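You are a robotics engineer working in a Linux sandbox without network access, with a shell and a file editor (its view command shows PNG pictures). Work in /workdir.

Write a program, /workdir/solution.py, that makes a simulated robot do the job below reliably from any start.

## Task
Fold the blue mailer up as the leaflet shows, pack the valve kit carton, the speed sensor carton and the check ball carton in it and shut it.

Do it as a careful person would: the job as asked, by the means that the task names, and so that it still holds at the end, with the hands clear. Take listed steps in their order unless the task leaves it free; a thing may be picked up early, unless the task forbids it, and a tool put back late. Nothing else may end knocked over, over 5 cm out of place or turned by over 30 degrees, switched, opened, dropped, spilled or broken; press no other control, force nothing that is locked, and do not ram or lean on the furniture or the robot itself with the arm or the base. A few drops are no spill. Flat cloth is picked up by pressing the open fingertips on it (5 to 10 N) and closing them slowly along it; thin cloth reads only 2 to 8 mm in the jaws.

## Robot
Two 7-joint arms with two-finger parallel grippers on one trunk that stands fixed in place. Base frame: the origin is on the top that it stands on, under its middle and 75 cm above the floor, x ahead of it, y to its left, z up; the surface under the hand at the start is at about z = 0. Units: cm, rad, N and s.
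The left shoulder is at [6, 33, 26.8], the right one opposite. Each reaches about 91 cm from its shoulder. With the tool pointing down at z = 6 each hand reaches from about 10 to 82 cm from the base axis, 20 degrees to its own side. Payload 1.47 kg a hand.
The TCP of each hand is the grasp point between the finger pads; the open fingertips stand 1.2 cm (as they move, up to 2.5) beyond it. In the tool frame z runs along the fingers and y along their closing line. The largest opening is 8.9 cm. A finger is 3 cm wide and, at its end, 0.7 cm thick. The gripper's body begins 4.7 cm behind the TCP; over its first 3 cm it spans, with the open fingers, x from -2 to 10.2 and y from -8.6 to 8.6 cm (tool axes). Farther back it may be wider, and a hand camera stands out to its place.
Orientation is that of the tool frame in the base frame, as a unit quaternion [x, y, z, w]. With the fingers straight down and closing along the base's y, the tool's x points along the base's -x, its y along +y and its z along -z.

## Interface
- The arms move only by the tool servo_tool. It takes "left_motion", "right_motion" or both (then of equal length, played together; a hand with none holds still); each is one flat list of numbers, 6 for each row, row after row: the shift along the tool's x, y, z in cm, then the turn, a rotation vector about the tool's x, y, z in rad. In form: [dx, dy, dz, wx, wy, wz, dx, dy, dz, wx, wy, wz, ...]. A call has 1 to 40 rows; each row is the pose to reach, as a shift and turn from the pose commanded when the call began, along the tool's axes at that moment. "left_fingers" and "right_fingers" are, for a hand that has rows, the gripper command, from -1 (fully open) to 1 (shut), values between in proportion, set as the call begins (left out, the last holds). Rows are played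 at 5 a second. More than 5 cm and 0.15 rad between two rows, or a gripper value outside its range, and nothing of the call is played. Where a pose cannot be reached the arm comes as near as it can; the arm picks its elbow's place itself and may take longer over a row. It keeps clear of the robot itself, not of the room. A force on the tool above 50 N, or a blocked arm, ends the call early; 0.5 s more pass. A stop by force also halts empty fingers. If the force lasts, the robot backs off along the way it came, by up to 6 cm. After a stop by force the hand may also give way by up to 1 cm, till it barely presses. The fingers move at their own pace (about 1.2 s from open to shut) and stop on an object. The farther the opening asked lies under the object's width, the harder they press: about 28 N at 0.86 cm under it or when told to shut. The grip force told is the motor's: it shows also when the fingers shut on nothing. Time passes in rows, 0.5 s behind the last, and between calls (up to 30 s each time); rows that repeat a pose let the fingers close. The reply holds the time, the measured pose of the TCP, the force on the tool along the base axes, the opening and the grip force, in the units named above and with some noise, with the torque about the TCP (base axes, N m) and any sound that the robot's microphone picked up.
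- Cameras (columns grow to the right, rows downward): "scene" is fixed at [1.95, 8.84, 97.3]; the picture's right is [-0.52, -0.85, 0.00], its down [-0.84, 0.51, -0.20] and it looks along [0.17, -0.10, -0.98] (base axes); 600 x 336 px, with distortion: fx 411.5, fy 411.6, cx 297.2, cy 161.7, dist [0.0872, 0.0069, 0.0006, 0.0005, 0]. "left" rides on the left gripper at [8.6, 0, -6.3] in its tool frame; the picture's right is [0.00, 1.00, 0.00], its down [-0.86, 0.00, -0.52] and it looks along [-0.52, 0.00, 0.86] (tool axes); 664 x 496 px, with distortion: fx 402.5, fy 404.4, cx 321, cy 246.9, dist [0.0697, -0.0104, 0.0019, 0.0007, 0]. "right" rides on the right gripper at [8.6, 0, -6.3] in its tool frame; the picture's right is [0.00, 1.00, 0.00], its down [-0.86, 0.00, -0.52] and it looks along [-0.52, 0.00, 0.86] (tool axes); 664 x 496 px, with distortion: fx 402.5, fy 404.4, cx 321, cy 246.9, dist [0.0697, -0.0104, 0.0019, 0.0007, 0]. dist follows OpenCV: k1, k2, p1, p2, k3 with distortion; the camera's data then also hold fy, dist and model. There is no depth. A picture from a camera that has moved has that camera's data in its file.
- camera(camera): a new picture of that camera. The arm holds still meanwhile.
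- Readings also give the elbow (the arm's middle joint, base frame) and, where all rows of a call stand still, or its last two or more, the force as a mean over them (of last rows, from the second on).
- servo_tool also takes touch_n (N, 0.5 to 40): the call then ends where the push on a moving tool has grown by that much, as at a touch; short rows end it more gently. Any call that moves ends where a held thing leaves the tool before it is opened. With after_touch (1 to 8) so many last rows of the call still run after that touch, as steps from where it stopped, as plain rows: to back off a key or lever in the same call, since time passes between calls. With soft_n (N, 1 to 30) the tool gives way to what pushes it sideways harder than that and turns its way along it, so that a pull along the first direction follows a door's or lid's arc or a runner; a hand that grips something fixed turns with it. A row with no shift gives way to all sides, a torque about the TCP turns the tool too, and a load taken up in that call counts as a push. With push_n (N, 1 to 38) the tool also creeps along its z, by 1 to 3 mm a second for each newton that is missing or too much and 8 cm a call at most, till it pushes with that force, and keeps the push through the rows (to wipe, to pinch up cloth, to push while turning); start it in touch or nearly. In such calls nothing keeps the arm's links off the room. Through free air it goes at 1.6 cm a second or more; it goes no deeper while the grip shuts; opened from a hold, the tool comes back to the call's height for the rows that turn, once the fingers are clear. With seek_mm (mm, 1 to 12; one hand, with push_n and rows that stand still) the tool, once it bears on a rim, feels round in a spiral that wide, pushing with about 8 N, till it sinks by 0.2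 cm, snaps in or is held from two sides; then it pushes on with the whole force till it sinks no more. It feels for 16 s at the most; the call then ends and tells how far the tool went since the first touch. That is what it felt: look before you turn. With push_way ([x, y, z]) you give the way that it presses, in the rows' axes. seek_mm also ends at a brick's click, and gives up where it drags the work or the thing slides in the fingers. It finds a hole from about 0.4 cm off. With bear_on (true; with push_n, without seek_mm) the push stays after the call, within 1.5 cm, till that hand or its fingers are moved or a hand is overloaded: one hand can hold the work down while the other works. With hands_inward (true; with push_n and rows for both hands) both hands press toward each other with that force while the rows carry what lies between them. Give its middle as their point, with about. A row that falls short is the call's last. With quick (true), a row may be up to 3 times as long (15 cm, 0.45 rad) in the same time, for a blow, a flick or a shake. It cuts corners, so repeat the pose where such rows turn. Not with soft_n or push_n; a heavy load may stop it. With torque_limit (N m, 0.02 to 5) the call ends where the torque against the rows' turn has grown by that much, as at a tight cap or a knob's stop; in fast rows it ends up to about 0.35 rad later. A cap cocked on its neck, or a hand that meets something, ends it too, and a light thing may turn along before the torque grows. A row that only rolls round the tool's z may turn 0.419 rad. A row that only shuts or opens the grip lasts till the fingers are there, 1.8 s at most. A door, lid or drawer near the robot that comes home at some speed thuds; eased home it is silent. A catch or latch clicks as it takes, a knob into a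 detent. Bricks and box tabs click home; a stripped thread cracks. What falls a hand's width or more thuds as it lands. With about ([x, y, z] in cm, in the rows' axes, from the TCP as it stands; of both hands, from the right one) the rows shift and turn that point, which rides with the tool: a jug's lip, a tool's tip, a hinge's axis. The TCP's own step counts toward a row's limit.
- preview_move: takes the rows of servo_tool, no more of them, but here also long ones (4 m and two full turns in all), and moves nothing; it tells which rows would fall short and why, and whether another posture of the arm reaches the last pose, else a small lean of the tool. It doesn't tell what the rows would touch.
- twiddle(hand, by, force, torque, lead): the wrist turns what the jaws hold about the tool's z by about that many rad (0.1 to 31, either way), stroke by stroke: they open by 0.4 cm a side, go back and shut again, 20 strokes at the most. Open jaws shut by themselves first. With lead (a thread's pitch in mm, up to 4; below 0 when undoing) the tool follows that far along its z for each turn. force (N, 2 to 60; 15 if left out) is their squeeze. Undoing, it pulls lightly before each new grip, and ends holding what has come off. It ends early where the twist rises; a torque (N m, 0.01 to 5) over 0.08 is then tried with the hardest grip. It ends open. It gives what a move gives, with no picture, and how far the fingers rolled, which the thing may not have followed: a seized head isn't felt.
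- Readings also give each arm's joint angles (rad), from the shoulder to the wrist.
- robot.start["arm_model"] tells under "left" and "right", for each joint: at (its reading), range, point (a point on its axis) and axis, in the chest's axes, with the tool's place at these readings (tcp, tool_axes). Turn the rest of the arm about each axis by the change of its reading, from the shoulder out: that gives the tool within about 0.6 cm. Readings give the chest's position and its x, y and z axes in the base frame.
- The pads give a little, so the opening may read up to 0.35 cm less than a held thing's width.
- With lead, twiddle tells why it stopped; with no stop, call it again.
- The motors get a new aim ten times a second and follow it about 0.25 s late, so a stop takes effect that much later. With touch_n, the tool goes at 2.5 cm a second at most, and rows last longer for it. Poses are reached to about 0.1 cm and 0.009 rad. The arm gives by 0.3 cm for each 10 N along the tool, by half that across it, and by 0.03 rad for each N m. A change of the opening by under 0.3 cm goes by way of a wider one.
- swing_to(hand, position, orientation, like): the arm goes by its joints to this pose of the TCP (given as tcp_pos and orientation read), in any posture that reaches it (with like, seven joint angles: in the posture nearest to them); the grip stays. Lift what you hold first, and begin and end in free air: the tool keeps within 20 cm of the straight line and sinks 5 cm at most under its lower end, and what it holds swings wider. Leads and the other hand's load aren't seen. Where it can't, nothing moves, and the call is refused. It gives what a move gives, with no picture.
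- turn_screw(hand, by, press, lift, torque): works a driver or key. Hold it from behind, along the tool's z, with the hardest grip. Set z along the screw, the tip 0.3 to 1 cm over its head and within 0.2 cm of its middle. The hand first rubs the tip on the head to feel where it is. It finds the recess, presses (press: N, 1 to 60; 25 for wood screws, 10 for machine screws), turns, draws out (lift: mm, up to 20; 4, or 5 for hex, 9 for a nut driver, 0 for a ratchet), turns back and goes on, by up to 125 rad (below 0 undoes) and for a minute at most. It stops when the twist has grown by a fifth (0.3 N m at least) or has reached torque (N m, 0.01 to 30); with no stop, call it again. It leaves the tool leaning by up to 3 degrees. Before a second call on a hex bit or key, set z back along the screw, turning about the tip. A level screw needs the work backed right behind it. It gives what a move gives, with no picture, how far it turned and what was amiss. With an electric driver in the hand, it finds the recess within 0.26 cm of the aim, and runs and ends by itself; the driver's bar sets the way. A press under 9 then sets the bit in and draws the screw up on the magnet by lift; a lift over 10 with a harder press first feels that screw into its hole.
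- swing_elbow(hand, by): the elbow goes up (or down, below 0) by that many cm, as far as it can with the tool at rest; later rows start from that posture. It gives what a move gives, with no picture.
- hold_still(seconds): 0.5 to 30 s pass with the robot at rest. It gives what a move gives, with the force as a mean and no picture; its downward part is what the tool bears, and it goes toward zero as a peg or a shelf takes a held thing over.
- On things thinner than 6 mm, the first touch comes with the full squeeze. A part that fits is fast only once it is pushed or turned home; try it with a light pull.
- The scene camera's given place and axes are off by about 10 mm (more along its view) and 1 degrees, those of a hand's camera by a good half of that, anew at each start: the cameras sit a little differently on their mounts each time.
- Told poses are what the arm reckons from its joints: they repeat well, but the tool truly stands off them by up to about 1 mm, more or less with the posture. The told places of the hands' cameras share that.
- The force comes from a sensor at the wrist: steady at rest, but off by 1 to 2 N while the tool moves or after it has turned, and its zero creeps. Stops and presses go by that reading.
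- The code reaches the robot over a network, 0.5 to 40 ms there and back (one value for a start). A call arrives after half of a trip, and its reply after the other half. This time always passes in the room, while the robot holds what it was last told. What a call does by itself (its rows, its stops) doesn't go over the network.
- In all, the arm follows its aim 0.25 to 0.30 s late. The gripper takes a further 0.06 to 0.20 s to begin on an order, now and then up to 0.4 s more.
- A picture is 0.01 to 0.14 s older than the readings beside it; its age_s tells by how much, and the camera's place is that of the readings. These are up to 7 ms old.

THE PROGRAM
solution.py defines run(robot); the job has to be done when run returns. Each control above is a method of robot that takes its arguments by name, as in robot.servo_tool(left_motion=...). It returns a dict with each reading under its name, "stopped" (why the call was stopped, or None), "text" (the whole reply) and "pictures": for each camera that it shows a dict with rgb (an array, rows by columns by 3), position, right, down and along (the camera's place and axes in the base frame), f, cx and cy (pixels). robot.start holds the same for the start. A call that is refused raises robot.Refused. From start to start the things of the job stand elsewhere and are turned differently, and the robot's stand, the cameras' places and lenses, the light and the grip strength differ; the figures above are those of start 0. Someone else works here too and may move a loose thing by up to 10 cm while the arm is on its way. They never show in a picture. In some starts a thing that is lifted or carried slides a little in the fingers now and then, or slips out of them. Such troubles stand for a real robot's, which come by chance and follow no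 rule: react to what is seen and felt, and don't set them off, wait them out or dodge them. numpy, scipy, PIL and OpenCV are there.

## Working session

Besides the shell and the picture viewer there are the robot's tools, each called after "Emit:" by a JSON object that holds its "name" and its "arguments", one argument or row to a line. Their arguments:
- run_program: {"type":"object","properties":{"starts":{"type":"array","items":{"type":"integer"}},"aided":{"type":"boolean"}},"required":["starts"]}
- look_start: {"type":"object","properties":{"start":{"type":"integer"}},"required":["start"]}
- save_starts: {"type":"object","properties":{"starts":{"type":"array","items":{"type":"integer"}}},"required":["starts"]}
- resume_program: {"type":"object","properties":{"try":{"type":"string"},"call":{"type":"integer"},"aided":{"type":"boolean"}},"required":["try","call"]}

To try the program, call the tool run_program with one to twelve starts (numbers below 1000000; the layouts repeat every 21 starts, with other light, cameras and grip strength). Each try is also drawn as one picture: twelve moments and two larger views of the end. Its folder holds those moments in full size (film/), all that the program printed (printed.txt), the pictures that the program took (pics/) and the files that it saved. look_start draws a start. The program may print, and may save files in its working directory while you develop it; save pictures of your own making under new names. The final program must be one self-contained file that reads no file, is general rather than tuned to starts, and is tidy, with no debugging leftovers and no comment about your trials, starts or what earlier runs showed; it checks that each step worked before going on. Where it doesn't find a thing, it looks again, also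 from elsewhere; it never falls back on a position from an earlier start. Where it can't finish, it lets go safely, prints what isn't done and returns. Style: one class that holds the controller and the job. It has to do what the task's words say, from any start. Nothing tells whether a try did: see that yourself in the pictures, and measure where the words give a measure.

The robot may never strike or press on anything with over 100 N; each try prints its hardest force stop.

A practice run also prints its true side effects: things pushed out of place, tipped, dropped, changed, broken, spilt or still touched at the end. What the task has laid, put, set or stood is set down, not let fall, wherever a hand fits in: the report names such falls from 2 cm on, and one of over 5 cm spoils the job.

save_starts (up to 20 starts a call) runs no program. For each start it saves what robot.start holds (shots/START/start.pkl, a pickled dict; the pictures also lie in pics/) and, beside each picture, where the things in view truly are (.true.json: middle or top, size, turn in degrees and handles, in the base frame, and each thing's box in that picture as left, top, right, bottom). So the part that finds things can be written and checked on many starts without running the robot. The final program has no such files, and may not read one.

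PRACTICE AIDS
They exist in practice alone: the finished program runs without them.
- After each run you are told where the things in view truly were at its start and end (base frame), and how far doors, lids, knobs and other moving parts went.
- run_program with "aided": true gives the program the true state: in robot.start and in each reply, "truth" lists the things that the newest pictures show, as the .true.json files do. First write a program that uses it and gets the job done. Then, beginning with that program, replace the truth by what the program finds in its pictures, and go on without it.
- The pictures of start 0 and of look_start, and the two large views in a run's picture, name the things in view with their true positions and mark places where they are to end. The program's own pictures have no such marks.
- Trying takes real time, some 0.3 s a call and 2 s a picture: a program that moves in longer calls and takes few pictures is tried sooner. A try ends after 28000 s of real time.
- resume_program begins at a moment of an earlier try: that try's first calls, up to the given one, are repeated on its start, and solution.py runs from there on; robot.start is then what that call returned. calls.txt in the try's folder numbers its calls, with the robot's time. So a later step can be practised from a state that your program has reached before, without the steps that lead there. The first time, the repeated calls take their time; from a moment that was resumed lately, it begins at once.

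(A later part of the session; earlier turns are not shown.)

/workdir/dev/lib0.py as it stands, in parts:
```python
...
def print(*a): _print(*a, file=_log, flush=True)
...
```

```bash
cd /workdir; for r in 013 038 041 043 048; do echo "=== $r"; d=$(ls -d runs/${r}_*); awk '/^def run\(robot\)/{p=1} p' $d/solution.py; done
```

```text
=== 013
def run(robot):
    b = B(robot); b.fine(); b.home()
    b.park('left', 'valve kit', (33, 33))
    b.park('right', 'speed sensor', (38, -30))
    b.park('right', 'check ball', (30, -35))
    b.look()
    b.carry((9, 5), 0); b.look()
    Rl = tool(90)
    b.hold('right', [16.5, -5], tool(-90), 8.89)
    b.bite('left', [27.8, 4], (1, 0), 5.6, Rl); b.look()
    b.by('right', [0, 0, 5]); b.look()
    b.hold('right', [3, -18], tool(-90, 20, 0), via=5)
    print(b.last['right_joint angles'])
    b.look()
=== 038
def run(robot):
    b = B(robot); b.look()
    b.hold('right', [15.5, -6], tool(-90), gap=8, via=6, N=26)
    b.ratchet('left', [27.8, 3.5], (1, 0), 5.6, tool(90, 2.5, 0))
    b.T_('left', ([22.16 - 4.3, 3.5, 3], tool(90)), ([22.16 - 4.3, 3.5, 2.5], tool(90)), off=(0,0,1.2))
    b.T_('left', *[([22.2 - g / 2, 3.5, 1.3], tool(90)) for g in (8, 6.5, 5, 3.5, 2, .5, 0, 0, 0)], f=1, tag='pinch'); b.look()
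    if b.last['left_finger_gap'] < .1: return
    b.up('right', 5); b.shift('left', (16, 4), 0, step=1.5); b.look()
    b.sync('right'); b.T_('right', ([12, -16, 6], tool(-90, 10, 0)))
    b.hold('right', [3, -20.3], tool(-90, 12, 0), via=4, N=15)
    def arc(g, beta=0, r=16.85):
        a = g + beta; t = np.radians(a); R = tool(90, np.interp(a, [70, 115, 170], [0, 15, 15]), 180); q = np.radians(beta)
        return V(-5.4 + 10.8 * np.cos(q) + r * np.cos(t), 3.5, .15 + 10.8 * np.sin(q) + r * np.sin(t)) - R[:, 2] * 1.15, R
    b.T_('left', *[arc(a) for a in range(5, 96, 5)], *[arc(a) for a in range(90, 44, -7)], tag='arc'); b.look(); b.J()
    b.up('right', 6)
    b.shift('left', (25, 0), 0, step=1.5); b.look()
    b.sync('right'); b.hold('right', [-8.4, -6], tool(-90), gap=0, via=6, N=15)
    b.T_('left', *[arc(48 - be / 3, be) for be in range(5, 61, 5)], tag='front'); b.look()
    b.T_('left', *[arc(48 - be / 3, be) for be in range(55, 29, -5)], tag='front'); b.look()
    b.up('right', 8)
    b.T_('left', *[arc(48 - be / 3, be) for be in range(25, -1, -5)], tag='front'); b.look()
    b.sync('right'); b.hold('right', [1.5, -20.3], tool(-90), gap=4, via=8, N=20)
    b.T_('left', *[arc(a) for a in range(55, 134, 6)], *[arc(a) for a in range(126, 59, -6)], tag='arc'); b.look()
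    b.grip('left', fcmd(4), 3); b.by('left', [0, 0, 7]); b.look()
=== 041
def run(robot):
    b = B(robot); b.look()
    b.sync('left'); b.up('right', 2); b.sync('right'); b.hold('right', [0, -20.3], tool(-90), gap=8, via=2.5, N=26)
    v = -5
    b.T_('left', ([6, 8, 27], tool(90)), ([-10, v, 20], tool(0)), ([-13.7, v, 8], tool(0)), ([-13.7, v, 1.5], tool(0)), f=1, step=3)
    def fa(a, r=5.8):
        t = np.radians(a); r = np.interp(a, [60, 100], [6.4, r])
        return V(-5.4 - r * np.cos(t) - .15 * np.sin(t) - 1.5, v, .15 + min(r * np.sin(t) - .15 * np.cos(t), 6.4 * np.sin(t) - np.interp(a, [80, 110], [1.2, 0]))), tool(0)
    b.T_('left', *[fa(a) for a in range(25, 138, 7)], tag='plough'); b.guard()
    b.T_('left', *[fa(a) for a in np.arange(138, 175, 1.2)], touch_n=33, tag='press'); b.look()
    b.by('left', [-.6, 0, 1.6]); b.sync('left')
    b.T_('left', *[fa(a) for a in range(130, 79, -10)], ([-9, v, 10], tool(0))); b.guard()
    b.T_('left', ([0, 0, 24], tool(45)), ([20.3, v, 24], tool(90, 5, 0)), ([20.3, v, 16.5], tool(90, 5, 0)), step=3)
    def arc(a, r, lean):
        t = np.radians(a); R = tool(90, lean, 0)
        return V(5.4 + r * np.cos(t) + .15*np.sin(t) + .7, v, .15 + r * np.sin(t) - .15*np.cos(t)), R
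    b.T_('left', arc(54, 20.5, 10), arc(68, 19, 15), arc(85, 18, 15), arc(100, 17, 15), arc(115, 16, 10), arc(130, 15, 5), arc(130, 10, 5), arc(130, 5.8, 5), arc(137, 5.8, 0), tag='push'); b.guard()
    b.T_('left', *[arc(a, 5.8, 0) for a in np.arange(138, 175, 1.2)], touch_n=33, tag='press'); b.look()
    b.by('left', [.6, 0, 1.6]); b.sync('left')
    b.T_('left', arc(132, 5.8, 5), arc(130, 15, 10), arc(115, 16, 15), arc(100, 17, 15), arc(80, 18, 15), ([10, 1, 26], tool(90, 10, 0)), ([0, 20, 26], tool(90))); b.guard()
    b.up('right', 10); b.sync('right')
    b.T_('right', ([-5.5, -5, 11], tool(-90)), ([-5.5, -5, 2.5], tool(-90)), f=fcmd(4)); b.grip('right', 1, 5); b.by('right', [0, 0, 0], tag='pinch'); b.guard(); b.J()
=== 043
def run(robot):
    b = B(robot); b.look(); 
    b.shift('right', (25, -5), 0); b.look(); b.loud = 1
    b.ear('left', 1); b.J()
    b.ear('left', -1, 132); b.J()
    b.look('left')
=== 048
def run(robot):
    b = B(robot); b.look(); 
    b.up('right', 10); b.sync('right')
    for t in (3, 10, 30): robot.hold_still(seconds=t); b.old = {}; b.look()
    b.take_front('right'); b.shift('right', (25, -5), 0); b.look()
    b.ear('left', 1, 156); b.ear('left', -1, 152)
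    b.leave('right'); b.look(); b.take_front('left')
    b.shift('left', (25, 5), 0); b.look()
    b.ear('right', 1, 156); b.ear('right', -1, 152)
    b.shift('left', (29, 5), 0)
    b.go('right', (V(30, -34, 28), tool(-90)))
    b.roll('left', 64)
    b.grip('left', fcmd(2.5), 3); b.look(); b.sync('left'); b.T_('left', ([-5.45, 6.3, 2.5], tool(90))); b.grip('left', 1, 4); b.look()
    b.swing('right', b.tip([0, -25, 12], tool(180, 6, 180)), like=[.9,0,0,2.7,0,.4,-2.1]); b.look('right')
```

```bash
cd /workdir; sed -n 236,350p dev/lib0.py; for r in 056 057 058 059 066; do echo "=== $r"; d=$(ls -d runs/${r}_*); awk '/^def run\(robot\)/{p=1} p' $d/solution.py; done
```

```text
        s.go(h, s.tip(e + V(0, 0, via), R), s.tip(e + V(0, 0, .9), R), f=1)
        s.by(h, [0, 0, -2], touch_n=2, step=.3)
        s.push(h, N, -out)
        p0, R0 = s.cmd[h]; way = [float(v) for v in R0.T @ s.M @ -out]
        def at(d, z): return p0 + s.M @ (out * d + V(0, 0, z)), R0
        def arc(a, rho=0):
            t = np.radians(a); t0 = np.radians(rho)
            return at(L * (np.cos(t) - np.cos(t0)), max(0, L * (np.sin(min(t, 1.0)) - np.sin(t0))))
        s.play({h: [arc(a) for a in (3, 7, 12, 17, 22, 27, 32, 37)]}, push_n=N, push_way=way, tag='bite'); s.look()
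        return at
    def lift(s, h, edge, out, L, R, N=7, via=8, top=88, half=1.5, off=(0, 0, 2.44), f=1):
        out = V(*out, 0); e = V(*edge, 0) + out * (half + .6)
        s.sync(h)
        s.go(h, s.tip(e + V(0, 0, via), R, off), s.tip(e + V(0, 0, .9), R, off), f=f)
        s.by(h, [0, 0, -2], touch_n=2, step=.3)
        s.push(h, N, -out, rows=8)
        p0, R0 = s.cmd[h]
        def at(d, z): return p0 + s.M @ (out * d + V(0, 0, z)), R0
        def arc(a, rho=0, pre=0):
            t = np.radians(a); t0 = np.radians(rho)
            return at((L - pre) * np.cos(t) - L * np.cos(t0), max(0, (L - pre) * np.sin(min(t, 1.0)) - L * np.sin(t0)))
        s.play({h: [arc(a, 0, min(.15, a / 60)) for a in [*np.arange(1.2, 15, 1.2), *np.arange(16, 37, 2)]]}, tag='bite'); s.look()
        s.play({h: [at(-.4, 3.5), at(.8, 3.5), at(.8, 1.5), at(.8, .2)]}); s.look()
        s.sync(h)
        s.play({h: [at(.1, .1)] + [arc(a, 10, .25) for a in (10, 13, 16, 20, 25, 30, 36, 42, 48, 54, 60, 67, 74, 81, 88) if a <= top]}, tag='bite2'); s.look()
        return at
    def ratchet(s, h, edge, out, L, R, gap=8.89, N=9, via=8, top=88):
        out = V(*out, 0); o = V(0, np.sign((s.M @ out) @ (s.M @ R)[:, 1]) * gap / 2, tipz(gap)); e = V(*edge, 0) + out * .6
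        s.sync(h)
        s.go(h, s.tip(e + V(0, 0, via), R, o), s.tip(e + V(0, 0, .9), R, o), f=fcmd(gap))
        s.by(h, [0, 0, -2], touch_n=2, step=.3)
        s.push(h, N, -out, rows=6)
        p0, R0 = s.cmd[h]; way = [float(v) for v in R0.T @ s.M @ -out]
        def at(d, z): return p0 + s.M @ (out * d + V(0, 0, z)), R0
        def arc(a, rho=0, pre=0):
            t = np.radians(a); t0 = np.radians(rho)
            return at((L - pre) * np.cos(t) - L * np.cos(t0), max(0, (L - pre) * np.sin(min(t, 1.0)) - L * np.sin(t0)))
        pre = lambda a: np.interp(a, [0, 4, 36], [0, .22, .5])
        s.play({h: [arc(a, 0, pre(a)) for a in (2, 4, 7, 10, 13)]}, tag='bite'); s.look()
        s.play({h: [arc(a, 0, pre(a)) for a in (16, 20, 24, 28, 32, 36)]}, tag='bite'); s.look()
        s.play({h: [at(-.2, 3.3), at(1, 3.3), at(1, 1.5), at(1, .4)]}); s.look()
        s.sync(h)
        s.play({h: [at(.4, .05)] + [arc(a, 7, .4) for a in (7, 9, 12, 16, 20, 25, 30, 36, 42, 48, 54, 60, 67, 74, 81, 88) if a <= top]}, tag='bite2'); s.look()
    def guard(s, d=1.):
        c = s.c; s.look()
        if np.linalg.norm(s.c - c) > d: print('MOVED'); raise SystemExit
    def ear(s, h, e, top=137, lean=34):
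        sg = 1 if h == 'left' else -1
        R = tool(90 * sg, lean, (108 if e > 0 else 85) * sg)
        def at(P): return V(P[0] * e, P[1] * sg, P[2]) + 1.5 * R[:, 0], R
        def arc(phi):
            t = np.radians(phi); r = np.interp(phi, [0, 60, 110], [3.2, 3.6, 4.2])
            return at([5.4 - r * np.sin(t) + .15 * np.cos(t) + .7 * np.clip(2 * np.cos(t), -1, 1), 9 + r * np.cos(t) + .15 * np.sin(t), 2.6])
        s.T_(h, at([0, 17, 8]), at([10.5, 17, 4]), at([10.5, 11.6, 2.6]), f=1, step=3)
        s.T_(h, *[arc(a) for a in np.arange(0, top, 10)], arc(top), tag='ear', step=1); s.guard()
        s.T_(h, arc(110), arc(90), at([1.5, 13, 3.5]), at([0, 17, 8])); s.guard()
    def ear(s, h, e, top=137):
        sg = 1 if h == 'left' else -1
        R = tool(90 * sg, 34, 108 * sg) if e > 0 else tool(90 * sg)
        z = 2.6 if e > 0 else 3.2
        def at(P, R=R): return V(P[0] * e, P[1] * sg, P[2]) + 1.5 * R[:, 0], R
        def arc(phi):
            t = np.radians(phi); r = np.interp(phi, [0, 60, 110], [3.2, 3.6, 4.2])
            return at([5.4 - r * np.sin(t) + .15 * np.cos(t) + .7 * np.clip(2 * np.cos(t), -1, 1), 9 + r * np.cos(t) + .15 * np.sin(t), z])
        if e > 0: s.T_(h, at([8, 19, 10], tool(90 * sg)), at([10.5, 16, 5], tool(90 * sg, 17, 85 * sg)), at([10.5, 14, 3], tool(90 * sg, 34, 95 * sg)), at([10.5, 11.6, z]), f=1, step=3)
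        else: s.T_(h, at([10.5, 11.6, 9]), at([10.5, 11.6, z]), f=1, step=3)
        s.J()
        s.T_(h, *[arc(a) for a in np.arange(0, top, 10)], arc(top), tag='ear', step=1); s.guard(); s.J()
        s.T_(h, arc(110), arc(90), at([1.5, 13, 3.5]))
        if e > 0: s.T_(h, at([1.5, 15, 5], tool(90 * sg, 30, 85 * sg)), at([0, 18, 7], tool(90 * sg, 15, 70 * sg)), at([-2, 19, 9], tool(90 * sg)))
        else: s.T_(h, at([1.5, 17, 9]))
        s.guard()
    def take_front(s, h):
        sg = 1 if h == 'left' else -1
        s.sync(h); s.T_(h, ([-5.5, 6.3 * sg, 11], tool(90 * sg)), ([-5.45, 6.3 * sg, 2.5], tool(90 * sg)), f=fcmd(4)); s.grip(h, 1, 5); s.by(h, [0, 0, 0], tag='pinch'); s.guard()
    def leave(s, h):
        sg = 1 if h == 'left' else -1
        s.grip(h, fcmd(3), 3); s.by(h, [0, 0, 7]); s.T_(h, ([-4, 17 * sg, 12], tool(90 * sg)), step=3)
    def roll(s, h, top=40):
        sg = -1 if h == 'left' else 1
        p, R = s.cmd[h]; o = s.W([0, 9.3 * sg, 0])
        def at(a):
            Q = s.M @ rx(-a * sg) @ s.M.T; return o + Q @ (p - o), Q @ R
        s.play({h: [at(a) for a in np.arange(4, top + 1, 4)]}, tag='roll'); c = s.c, s.M; s.look(); s.c, s.M = c
        s.play({h: [at(a) for a in np.arange(top - 4, -1, -4)]}, tag='roll'); s.look()
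    def side(s, h):
        sg = 1 if h == 'left' else -1
        R = tool(180, 6, 180)
        def at(w, z, g=5.8): return s.tip([0, sg * (w + g / 2), z], R, (0, 0, tipz(g)))
        def up(a): t = np.radians(a); return at(10 + 13 * np.cos(t) + .15 * np.sin(t), max(.6, 13 * np.sin(t) - np.interp(a, [30, 70], [1.5, 1.2])))
        def over(a, r=4.6):
            t = np.radians(a); return at(10 - .68 * np.sin(t / 2) - r * np.sin(t) + .15 * np.cos(t), 6.5 + .68 * np.cos(t / 2) + r * np.cos(t) + .15 * np.sin(t))
        name = ('left' if sg > 0 else 'right') + ' inner wall'
        s.look(h); t0 = np.degrees(np.arcsin((s.T[name]['centre'][2] - .15) / 10.1)); print('rest', t0)
        z = 13 * np.sin(np.radians(t0)) - 1.3; w = 10 + 13 * np.cos(np.radians(t0))
        s.go(h, at(w + 1.5, z + 3), at(w + 1.5, z), f=fcmd(5.8)); s.J()
        s.go(h, at(w + .2, z), *[up(a) for a in np.arange(t0 + 3, 46, 5)], tag='up', step=1); s.guard()
        if s.T[name]['centre'][2] < 5: raise SystemExit
        s.go(h, *[up(a) for a in range(50, 91, 5)], tag='up'); s.guard()
        s.go(h, *[over(a) for a in range(10, 51, 10)], tag='over'); s.guard()
        s.go(h, *[over(a) for a in range(60, 91, 10)], tag='over'); s.guard(); s.look(h)
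        s.go(h, at(4.6, 6), at(4.4, 5.3), step=.5, tag='down'); s.guard(); s.look(h); s.J()
        s.go(h, at(4.3, 4.5), step=.5, tag='down'); s.guard()
        s.go(h, at(5.05, 4.5, 4.3), f=fcmd(4.3)); s.grip(h, fcmd(4.3), 2); s.guard()
        s.go(h, at(5.2, 2.6, 4.3), at(6, 1.5, 4.3), at(6.85, 1.2, 4.3), step=.5, tag='down'); s.guard(); s.look(h)
        s.go(h, at(8.5, 1.2, 1), f=1); s.play({h: [s.cmd[h]] * 5}, tag='shut'); s.guard(); s.look(h)
    def side(s, h, t0=21, g=2.8):
        sg = 1 if h == 'left' else -1
        R = tool(180, 6, 180)
        def at(w, z, g=g): return s.tip([0, sg * (w + g / 2), z], R, (0, 0, tipz(g)))
        def up(a): t = np.radians(a); return at(10 + 13 * np.cos(t) + .15 * np.sin(t), max(.6, 13 * np.sin(t) - np.interp(a, [30, 70], [1.5, 1.2])))
        def over(a, r=4.):
            t = np.radians(a); return at(10 - .68 * np.sin(t / 2) - r * np.sin(t) + .15 * np.cos(t), 6.5 + .68 * np.cos(t / 2) + r * np.cos(t) + .15 * np.sin(t))
        z = 13 * np.sin(np.radians(t0)) - 1.3; w = 10 + 13 * np.cos(np.radians(t0))
        s.go(h, at(w + 1.5, z + 3), at(w + 1.5, z), f=fcmd(g))
=== 056
def run(robot):
    b = B(robot); b.look(); h='left'
    b.pitch(h, -14)
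    b.grip('left', fcmd(3), 3); b.by('left', [-1.5, 0, 8]); b.T_('left', ([-3, 9, 12], tool(90)))
    b.swing('left', b.tip([-1,9,12], tool(180,6,180)), like=[.7,.3,0,2.3,0,.5,-2.3]); b.look()
    b.take_ears('left')
    b.plough('right')
    for k in range(5):
        b.by(h, [0, 0, -.25], step=.15, tag='down'); b.look()
        if b.T['back wall']['now'] > 84 or b.T['front wall']['now'] > 87.5: break
    b.tuck('right')
    b.grip('right', fcmd(3), 4); b.look()
=== 057
def run(robot):
    b = B(robot); h='right'
    at = lambda w, z, g: b.atw(h, w, z, g)
    b.go(h, at(8.5, 1.2, 1), f=1); print(b.last['text'][:1500]); print([k for k in b.last]); b.play({h: [b.cmd[h]] * 5}, tag='shut'); print(b.last['text'][:1500]); b.look()
    b.grip('right', fcmd(3), 4); b.look()
    b.go(h, at(7.5, 8, 3)); b.grip(h, 1, 3); b.go(h, at(8.9, 7.2, 0)); b.by(h, [0,0,-1.5], touch_n=10, step=.2, tag='press'); print(b.last['text'][:200]); b.look()
    b.by(h, [0,0,3]); b.look()
    b.T_(h, ([-3,-2,13], tool(180,6,180))); b.look(h)
=== 058
def run(robot):
    b = B(robot); b.look(); h='right'
    at = lambda w, z, g: b.atw(h, w, z, g)
    b.go(h, at(7, 9, 4), f=fcmd(4)); b.go(h, at(7, 3, 4)); b.grip(h, 1, 5); b.by(h,[0,0,0],tag='pinch')
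    b.sync('left'); b.grip('left', fcmd(3), 3); b.by('left', [0,0,9]); b.look()
    b.go('left', (V(28, 34, 30), tool(180)))
    b.shift(h, (29, -5), 0); b.look()
    b.roll(h, 64); b.J()
    t0 = b.T['left outer wall']['now']
    b.go('left', b.tip([0, 27, 14], tool(180,6,180))); b.look('left'); b.J()
    b.plough('left', b.T['left outer wall']['now'])
    b.tuck('left')
=== 059
def run(robot):
    b = B(robot); b.look()
    b.T_('left', ([0, 12, 12], tool(180,6,180)), ([0, 34, 14], tool(180,6,180)), step=3)
    b.shift('right', (25, 0), 0); b.grip('right', fcmd(3), 3); b.by('right', [0,0,8]); b.T_('right', ([4, -30, 14], tool(180,6,180)), step=3); b.look()
    b.pack('left', (33,33), 3.6, 2.6, 4.9)
    b.pack('right', (37.9,-29.9), 3.8, -2.5, -4.9)
    b.pack('right', (30.1,-34.9), 3.4, 0.)
    b.look()
=== 066
def run(robot):
    b = B(robot); b.look(); h='left'
    b.pack('left', 'valve kit', 2.6, 4.6)
    b.swing(h, b.tip([6,20,16], tool(90)), like=[.7,.3,0,2.3,0,.5,2.4])
    b.pack('right', 'speed sensor', -2.5, -4.6)
    b.pack('right', 'check ball', -.01, None); b.T_('right', ([8,-28,14], tool(180,8,180)))
    b.swing('right', b.tip([0,-17,16], tool(-90)), like=[.9,0,0,2.7,0,.4,2.5])
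    b.look(); print([b.T[n + ' carton']['centre'] for n in ('valve kit', 'speed sensor', 'check ball')]); b.take_front('right')
    b.wing('left'); b.unwing('left')
    b.leave('right'); b.take_front('left'); b.wing('right')
    b.grip('left', fcmd(3), 3); b.by('left', [0,0,8]); b.flap('left'); b.unwing('right')
    b.T_('right', ([3,-28,20], tool(-90)), step=3)
    b.shut('left')
    b.T_('left', ([-3,-4,17], tool(90))); b.look('left'); robot.hold_still(seconds=10); b.look()
```

```bash
cd /workdir; cat dev/m.py dev/rect.py dev/top.py dev/kin.py dev/x dev/l; ls shots/0 shots/0/pics; cat shots/0/pics/*scene.true.json | python3 -c "
import json,sys
d=json.load(sys.stdin)
print(d.keys() if isinstance(d,dict) else len(d))
for t in (d['things'] if isinstance(d,dict) else d): print(t)
" | cut -c1-400
```

```text
import sys,glob,os,numpy as np
from PIL import Image, ImageDraw
# usage: m.py run cols scale idx...   (idx into the pictures the program took, sorted; negative from end; 'all')
run=sorted(glob.glob('runs/%s*'%sys.argv[1]))[-1] if sys.argv[1]!='-' else sorted(glob.glob('runs/*'))[-1]
cols=int(sys.argv[2]); sc=float(sys.argv[3])
fs=sorted(f for f in glob.glob(run+'/pics/*.png') if not os.path.basename(f).startswith('000'))
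sel=[]
for a in sys.argv[4:]:
    if a=='all': sel+=fs
    elif a in('left','right','scene'): sel+=[f for f in fs if a in f]
    elif a=='hand': sel+=[f for f in fs if 'scene' not in f]
    elif ':' in a:
        i,j=a.split(':'); sel+=fs[int(i) if i else None:int(j) if j else None]
    else: sel.append(fs[int(a)])
ims=[Image.open(f).convert('RGB') for f in sel]
W=int(max(i.width for i in ims)*sc);H=int(max(i.height for i in ims)*sc)
out=Image.new('RGB',(W*cols,H*((len(ims)+cols-1)//cols)))
for k,(f,i) in enumerate(zip(sel,ims)):
    i=i.resize((int(i.width*sc),int(i.height*sc)),Image.LANCZOS)
    ImageDraw.Draw(i).text((3,3),'%d %s'%(fs.index(f),os.path.basename(f)[:-4]),fill=(255,255,0))
    out.paste(i,(W*(k%cols),H*(k//cols)))
out.save('tmp/m.png'); print(run,len(fs),out.size)
import json,numpy as np,cv2,sys
from PIL import Image
def cam(f):
    c=json.load(open(f[:-4]+'.json')); c={k:(np.array(v) if isinstance(v,list) else v) for k,v in c.items()}; c['rgb']=np.array(Image.open(f).convert('RGB')); return c
def proj(c,P):
    d=P-c['position']; x=d@c['right']/(d@c['along']); y=d@c['down']/(d@c['along'])
    k1,k2,p1,p2,k3=c['dist']; r=x*x+y*y; g=1+k1*r+k2*r*r
    return np.stack([c['f']*(x*g+2*p1*x*y+p2*(r+2*x*x))+c['cx'],c['fy']*(y*g+p1*(r+2*y*y)+2*p2*x*y)+c['cy']],-1)
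if __name__=='__main__':
    S=30; out=[]
    U,Vv=np.meshgrid(np.arange(-13,30,1/S),np.arange(24,-2,-1/S))
    a=np.radians(-1.9)
    X=13+U*np.cos(a)-Vv*np.sin(a); Y=-.9+U*np.sin(a)+Vv*np.cos(a)
    for n in ('021','023'):
        c=cam(f'runs/004_start0/pics/{n}_left.png')
        uv=proj(c,np.stack([X,Y,0*X+.3],-1)).astype(np.float32)
        im=cv2.remap(c['rgb'],uv[...,0],uv[...,1],cv2.INTER_CUBIC)
        for u in range(-12,30,2):
            for v in range(0,24,2): cv2.circle(im,(int((u+13)*S),int((24-v)*S)),1,(255,255,0),-1)
            cv2.putText(im,str(u),(int((u+13)*S)-6,12),0,.4,(255,255,255),1)
        for v in range(0,24,2): cv2.putText(im,str(v),(0,int((24-v)*S)+4),0,.4,(255,255,255),1)
        out.append(im)
    Image.fromarray(np.vstack(out)).save('tmp/m.png')
import json,pickle,numpy as np,cv2
from PIL import Image
def proj(c,P):
    d=P-c['position']; x=d@c['right']/(d@c['along']); y=d@c['down']/(d@c['along'])
    k1,k2,p1,p2,k3=c['dist']; r=x*x+y*y; g=1+k1*r+k2*r*r
    return np.stack([c['f']*(x*g+2*p1*x*y+p2*(r+2*x*x))+c['cx'],c['fy']*(y*g+p1*(r+2*y*y)+2*p2*x*y)+c['cy']],-1)
ims=[]
S=2.6
X,Y=np.meshgrid(np.arange(68,-14,-1/S),np.arange(76,-76,-1/S),indexing='ij')
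for i in range(21):
    s=pickle.load(open(f'shots/{i}/start.pkl','rb')); c=s['pictures']['scene']
    uv=proj(c,np.stack([X,Y,0*X],-1)).astype(np.float32)
    im=cv2.remap(c['rgb'],uv[...,0],uv[...,1],cv2.INTER_LINEAR)
    px=lambda x,y:(int((76-y)*S),int((68-x)*S))
    cv2.rectangle(im,px(10,26),px(38,-26),(0,255,0),1)
    cv2.putText(im,str(i),(3,14),0,.5,(255,255,0),1)
    ims.append(im)
    for t in json.load(open(f'shots/{i}/pics/000_scene.true.json'))['things']:
        if t['name']=='leaflet':
            a=np.radians(t['yaw']+90); n=np.array([np.cos(a),np.sin(a)]); d=n@t['centre'][:2]-9.65
            print(i,'front x at y=-10,0,10',[round((d-n[1]*y)/n[0],1) for y in(-10,0,10)],'yspan',round(t['centre'][1]-21-9.65*n[1]),round(t['centre'][1]+21-9.65*n[1]))
ims+= [0*ims[0]]*3
Image.fromarray(np.vstack([np.hstack(ims[j:j+4]) for j in range(0,24,4)])).save('tmp/m.png')
import pickle,numpy as np
from scipy.spatial.transform import Rotation as Rot
from scipy.optimize import least_squares
np.set_printoptions(precision=2, suppress=True, linewidth=200)
AM=pickle.load(open('/workdir/shots/0/start.pkl','rb'))['arm_model']
def rz(a): return Rot.from_euler('z', a, degrees=True).as_matrix()
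def ry(a): return Rot.from_euler('y', a, degrees=True).as_matrix()
def V(*a): return np.array(a,float)
def tool(cam, tilt=0., toward=0.): return rz(toward) @ ry(tilt) @ rz(-toward) @ rz(cam) @ np.diag([1., -1., -1.])
def fk(h,q):
    m=AM[h]; R=np.eye(3); t=np.zeros(3); pts=[]
    for i in range(7):
        a=V(*m['axis'][i]); a/=np.linalg.norm(a); p=V(*m['point'][i]); pts.append(R@p+t+[0,0,26.8])
        r=Rot.from_rotvec(a*(q[i]-m['at'][i])).as_matrix(); t=t+R@(p-r@p); R=R@r
    return R@m['tcp']+t+[0,0,26.8], R@np.array(m['tool_axes']).T, np.array(pts)
Q0=V(.3,-.76,.08,2.5,.06,1.38,.36)
def ik(h,p,R,q0=Q0,w=.3):
    lim=np.array(AM[h]['range']); lo,hi=lim[:,0]+.03,lim[:,1]-.03
    def f(q):
        a,B,_=fk(h,q); return np.r_[(a-p)*3,Rot.from_matrix(B@R.T).as_rotvec()*100,(q-q0)*w*V(.3,.3,1,.3,.5,.2,.1)]
    s=least_squares(f,np.clip(q0,lo+1e-3,hi-1e-3),bounds=(lo,hi),max_nfev=80)
    a,B,pts=fk(h,s.x); return s.x,np.linalg.norm(a-p),np.degrees(np.linalg.norm(Rot.from_matrix(B@R.T).as_rotvec())),pts
def tipik(h,tip,R,z=2.44,q0=Q0):
    q,e,r,pts=ik(h,V(*tip)-R[:,2]*z,R,q0); return q,round(e,2),round(r,1),pts[3].round(0),pts[5].round(0)
if __name__=='__main__':
    print(fk('left',Q0)[:2],fk('right',Q0)[:2])
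    for d in (14,16,18,20,22,25):
        print(d,[tipik('right',(6+d*.7,-33+d*.7,0),tool(c))[:3] for c in (45,135,-45)])
    for t in (30,45,60): print(t,tipik('right',(22,-8.5,0),tool(0,t,-90)))
#!/bin/bash
cd /workdir; cat dev/lib0.py > solution.py; cat >> solution.py; python3 -m py_compile solution.py
#!/bin/bash
d=$(ls -d /workdir/runs/* | tail -1); echo $d; date +%T; cat $d/log.txt | ${1:-cat}
shots/0:
pics
start.pkl

shots/0/pics:
000_left.json
000_left.png
000_left.true.json
000_right.json
000_right.png
000_right.true.json
000_scene.json
000_scene.png
000_scene.true.json
dict_keys(['time_s', 'things'])
{'name': 'blue mailer', 'centre': [13.0, -0.9, 0.2], 'size': [18.6, 10.8, 0.3], 'yaw': -92.0, 'tilt': 0, 'foot_top_z': [0.0, 0.3], 'box': [267, 143, 356, 219]}
{'name': 'valve kit carton', 'centre': [23.6, 23.8, 0.9], 'size': [7.2, 3.6, 1.7], 'yaw': -110.0, 'tilt': 0, 'foot_top_z': [0.0, 1.7], 'box': [183, 184, 217, 206]}
{'name': 'blue mailer inside', 'top': [13.4, -0.9, 0.3], 'size': [14.2, 8.1], 'yaw': -92.0}
{'name': 'speed sensor carton', 'centre': [32.5, -20.9, 0.9], 'size': [6.6, 3.8, 1.8], 'yaw': 63.0, 'tilt': 0, 'foot_top_z': [0.0, 1.8], 'box': [326, 65, 353, 84]}
{'name': 'check ball carton', 'centre': [23.1, -22.9, 0.8], 'size': [4.8, 3.4, 1.6], 'yaw': 168.0, 'tilt': 0, 'foot_top_z': [0.0, 1.6], 'box': [356, 90, 376, 113]}
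{'name': 'leaflet', 'centre': [51.6, 3.6, 13.3], 'size': [42.0, 19.3, 26.5], 'yaw': -95.0, 'tilt': 0, 'foot_top_z': [0.0, 26.5], 'box': [90, -17, 308, 129]}
{'name': 'blue mailer left lid wing', 'centre': [30.3, 9.1, 0.2], 'handles': [[31.4, 11.3, 0.2]], 'moves': 'turns', 'axis': [1.0, -0.03, 0.0], 'pivot': [30.0, 6.8, 0.2], 'now': 0.0, 'shut_open': [90.0, 0.0], 'box': [225, 122, 258, 157]}
{'name': 'blue mailer tuck flap', 'centre': [38.0, -1.7, 0.2], 'handles': [[40.0, -1.8, 0.2]], 'moves': 'turns', 'axis': [-0.03, -1.0, 0.0], 'pivot': [35.1, -1.6, 0.2], 'now': 0.0, 'shut_open': [90.0, 0.0], 'box': [234, 75, 295, 119]}
{'name': 'blue mailer lid', 'centre': [29.9, -1.4, 0.2], 'moves': 'turns', 'axis': [-0.03, -1.0, 0.0], 'pivot': [24.7, -1.3, 0.2], 'now': 0.0, 'shut_open': [90.0, 0.0], 'box': [239, 90, 317, 156]}
{'name': 'blue mailer left back ear', 'centre': [21.8, 10.2, 0.2], 'handles': [[21.4, 12.0, 0.2]], 'moves': 'turns', 'axis': [1.0, -0.03, 0.0], 'pivot': [21.9, 7.8, 0.2], 'now': -0.0, 'shut_open': [90.0, 0.0], 'box': [241, 158, 267, 188]}
{'name': 'blue mailer back wall', 'centre': [21.6, -1.2, 0.2], 'moves': 'turns', 'axis': [-0.03, -1.0, 0.0], 'pivot': [18.4, -1.1, 0.2], 'now': -0.0, 'shut_open': [90.0, 0.0], 'box': [256, 123, 332, 179]}
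{'name': 'blue mailer right lid wing', 'centre': [29.6, -11.9, 0.2], 'handles': [[30.6, -14.3, 0.2]], 'moves': 'turns', 'axis': [-1.0, 0.03, 0.0], 'pivot': [29.5, -9.6, 0.2], 'now': 0.0, 'shut_open': [90.0, 0.0], 'box': [298, 88, 326, 123]}
{'name': 'blue mailer right back ear', 'centre': [21.0, -12.5, 0.2], 'handles': [[20.6, -14.3, 0.2]], 'moves': 'turns', 'axis': [-1.0, 0.03, 0.0], 'pivot': [21.3, -10.2, 0.2], 'now': -0.0, 'shut_open': [90.0, 0.0], 'box': [320, 119, 348, 143]}
{'name': 'blue mailer left outer wall', 'centre': [13.4, 11.6, 0.2], 'moves': 'turns', 'axis': [1.0, -0.03, 0.0], 'pivot': [13.3, 8.4, 0.2], 'now': 0.0, 'shut_open': [90.0, 0.0], 'box': [244, 180, 288, 234]}
{'name': 'blue mailer left wall top', 'centre': [13.5, 15.1, 0.2], 'moves': 'turns', 'axis': [1.0, -0.03, 0.0], 'pivot': [13.5, 14.7, 0.2], 'now': -0.0, 'shut_open': [90.0, 0.0], 'box': [242, 193, 265, 233]}
{'name': 'blue mailer left inner wall', 'centre': [13.6, 18.5, 0.2], 'handles': [[13.7, 20.8, 0.2]], 'moves': 'turns', 'axis': [1.0, -0.03, 0.0], 'pivot': [13.5, 15.4, 0.2], 'now': -0.0, 'shut_open': [90.0, 0.0], 'box': [220, 195, 261, 245]}
```

View /workdir/start0/pics/000_scene.png

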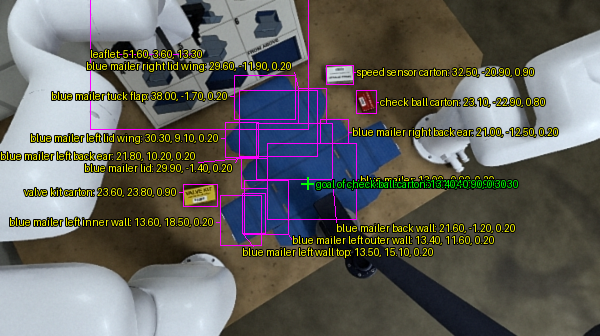

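```bash
cd /workdir; python3 dev/top.py; python3 - <<'EOF'
import json,glob,numpy as np
for i in range(21):
    T={}
    for c in ('scene','left','right'):
        for t in json.load(open(f'shots/{i}/pics/000_{c}.true.json'))['things']: T[t['name']]=t
    m=T['blue mailer']
    print(i,'M',m['centre'][:2],m['yaw']+90,*[(n[0],T[n+' carton']['centre'][:2],T[n+' carton']['yaw']) if n+' carton' in T else (n[0],None) for n in ('valve kit','speed sensor','check ball')], 'L',T['leaflet']['centre'][:2],T['leaflet']['yaw']+90)
EOF
```

```text
0 front x at y=-10,0,10 [np.float64(40.7), np.float64(41.6), np.float64(42.5)] yspan -17 25
1 front x at y=-10,0,10 [np.float64(40.8), np.float64(41.1), np.float64(41.5)] yspan -3 39
2 front x at y=-10,0,10 [np.float64(42.5), np.float64(41.8), np.float64(41.1)] yspan -13 29
3 front x at y=-10,0,10 [np.float64(40.3), np.float64(40.8), np.float64(41.3)] yspan -27 15
4 front x at y=-10,0,10 [np.float64(41.4), np.float64(41.6), np.float64(41.7)] yspan 1 43
5 front x at y=-10,0,10 [np.float64(44.0), np.float64(42.7), np.float64(41.5)] yspan -6 36
6 front x at y=-10,0,10 [np.float64(39.6), np.float64(40.3), np.float64(41.0)] yspan 5 47
7 front x at y=-10,0,10 [np.float64(38.6), np.float64(39.5), np.float64(40.4)] yspan 0 42
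8 front x at y=-10,0,10 [np.float64(40.2), np.float64(41.3), np.float64(42.3)] yspan -33 9
9 front x at y=-10,0,10 [np.float64(41.6), np.float64(42.3), np.float64(43.0)] yspan -28 14
10 front x at y=-10,0,10 [np.float64(41.6), np.float64(40.8), np.float64(39.9)] yspan -17 25
11 front x at y=-10,0,10 [np.float64(43.3), np.float64(43.1), np.float64(43.0)] yspan -16 26
12 front x at y=-10,0,10 [np.float64(40.9), np.float64(41.6), np.float64(42.3)] yspan -31 11
13 front x at y=-10,0,10 [np.float64(40.4), np.float64(40.2), np.float64(40.0)] yspan -2 40
14 front x at y=-10,0,10 [np.float64(41.1), np.float64(41.4), np.float64(41.8)] yspan -11 31
15 front x at y=-10,0,10 [np.float64(42.8), np.float64(42.1), np.float64(41.4)] yspan -4 38
16 front x at y=-10,0,10 [np.float64(42.0), np.float64(42.4), np.float64(42.7)] yspan -9 33
17 front x at y=-10,0,10 [np.float64(40.8), np.float64(40.8), np.float64(40.8)] yspan -2 40
18 front x at y=-10,0,10 [np.float64(40.6), np.float64(41.0), np.float64(41.3)] yspan -2 40
19 front x at y=-10,0,10 [np.float64(44.1), np.float64(43.3), np.float64(42.4)] yspan 0 42
20 front x at y=-10,0,10 [np.float64(44.2), np.float64(43.0), np.float64(41.7)] yspan -5 37
0 M [13.0, -0.9] -2.0 ('v', [23.6, 23.8], -110.0) ('s', [32.5, -20.9], 63.0) ('c', [23.1, -22.9], 168.0) L [51.6, 3.6] -5.0
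1 M [12.8, 11.1] -3.0 ('v', [35.3, 51.9], -10.0) ('s', [9.3, -19.6], -83.0) ('c', [17.1, -22.8], -149.0) L [51.4, 17.5] -2.0
2 M [11.5, 16.3] -11.0 ('v', [28.3, 40.2], 177.0) ('s', [31.8, -6.4], -177.0) ('c', [7.5, -21.1], 20.0) L [50.9, 8.9] 4.0
3 M [7.4, -16.5] -8.0 ('v', [37.7, 21.1], 109.0) ('s', [24.8, -39.0], -95.0) ('c', [12.5, -48.0], 12.0) L [50.1, -7.0] -3.0
4 M [11.3, 15.6] -7.0 ('v', [24.6, 45.2], 72.0) ('s', [13.0, -15.2], -73.0) ('c', [28.3, -10.8], 61.0) L [51.6, 21.7] -1.0
5 M [12.0, 14.6] -8.0 ('v', [31.0, 44.3], 118.0) ('s', [25.7, -13.6], -97.0) ('c', [8.6, -13.8], -161.0) L [50.5, 15.9] 7.0
6 M [6.3, 16.8] 10.0 ('v', [35.0, 42.3], -87.0) ('s', [15.9, -14.0], -92.0) ('c', [37.2, -18.1], 159.0) L [51.7, 25.2] -4.0
7 M [9.5, 15.9] -5.0 ('v', None) ('s', [22.1, -14.0], 170.0) ('c', [1.0, -13.1], -116.0) L [50.9, 19.8] -5.0
8 M [5.9, -16.9] 12.0 ('v', [25.3, 8.0], 21.0) ('s', [18.5, -43.2], 104.0) ('c', [28.2, -38.7], -108.0) L [49.6, -12.9] -6.0
9 M [12.7, -15.6] 10.0 ('v', [20.2, 16.1], 125.0) ('s', [31.6, -39.7], 7.0) ('c', [26.2, -32.6], 164.0) L [51.4, -7.9] -4.0
10 M [9.3, -16.0] -11.0 ('v', [29.1, 18.9], -112.0) ('s', [33.0, -44.5], 6.0) ('c', [40.2, -33.7], 141.0) L [50.0, 5.2] 5.0
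11 M [4.5, -16.5] 12.0 ('v', [28.7, 22.5], 180.0) ('s', [31.1, -30.3], -170.0) ('c', [22.6, -32.1], 109.0) L [52.7, 5.5] 1.0
12 M [11.0, -15.5] 13.0 ('v', [27.2, 9.6], 36.0) ('s', [8.5, -52.0], 0.0) ('c', [20.6, -44.4], 4.0) L [50.5, -11.0] -4.0
13 M [9.0, 16.9] 8.0 ('v', [25.6, 42.0], -56.0) ('s', [27.3, -4.1], -45.0) ('c', [16.3, -12.9], 162.0) L [49.5, 19.2] 1.0
14 M [10.9, 14.5] 4.0 ('v', None) ('s', [26.2, -4.8], -10.0) ('c', [4.3, -13.4], 77.0) L [51.4, 9.3] -2.0
15 M [6.6, 15.3] 0.0 ('v', [18.7, 43.6], 101.0) ('s', [18.8, -8.7], -86.0) ('c', [0.1, -13.3], -142.0) L [50.5, 18.1] 4.0
16 M [14.8, 8.8] 1.0 ('v', [27.3, 35.5], -65.0) ('s', [24.7, -26.9], 114.0) ('c', [26.3, -39.0], 81.0) L [52.4, 11.2] -2.0
17 M [9.8, 15.1] -1.0 ('v', [23.8, 34.3], 75.0) ('s', [31.3, -5.6], -39.0) ('c', [7.4, -19.0], -4.0) L [50.4, 18.6] 0.0
18 M [13.3, 14.3] -18.0 ('v', [33.1, 47.9], -45.0) ('s', [26.8, -11.4], 97.0) ('c', [10.4, -14.6], -129.0) L [51.3, 18.5] -2.0
19 M [6.1, 17.2] 1.0 ('v', [27.5, 46.5], -143.0) ('s', [34.2, -10.1], -81.0) ('c', [16.0, -4.0], 106.0) L [51.0, 22.2] 5.0
20 M [8.0, 16.7] -8.0 ('v', [24.2, 47.5], -54.0) ('s', [34.9, -1.3], 91.0) ('c', [31.2, -11.4], 122.0) L [50.6, 16.9] 7.0
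```

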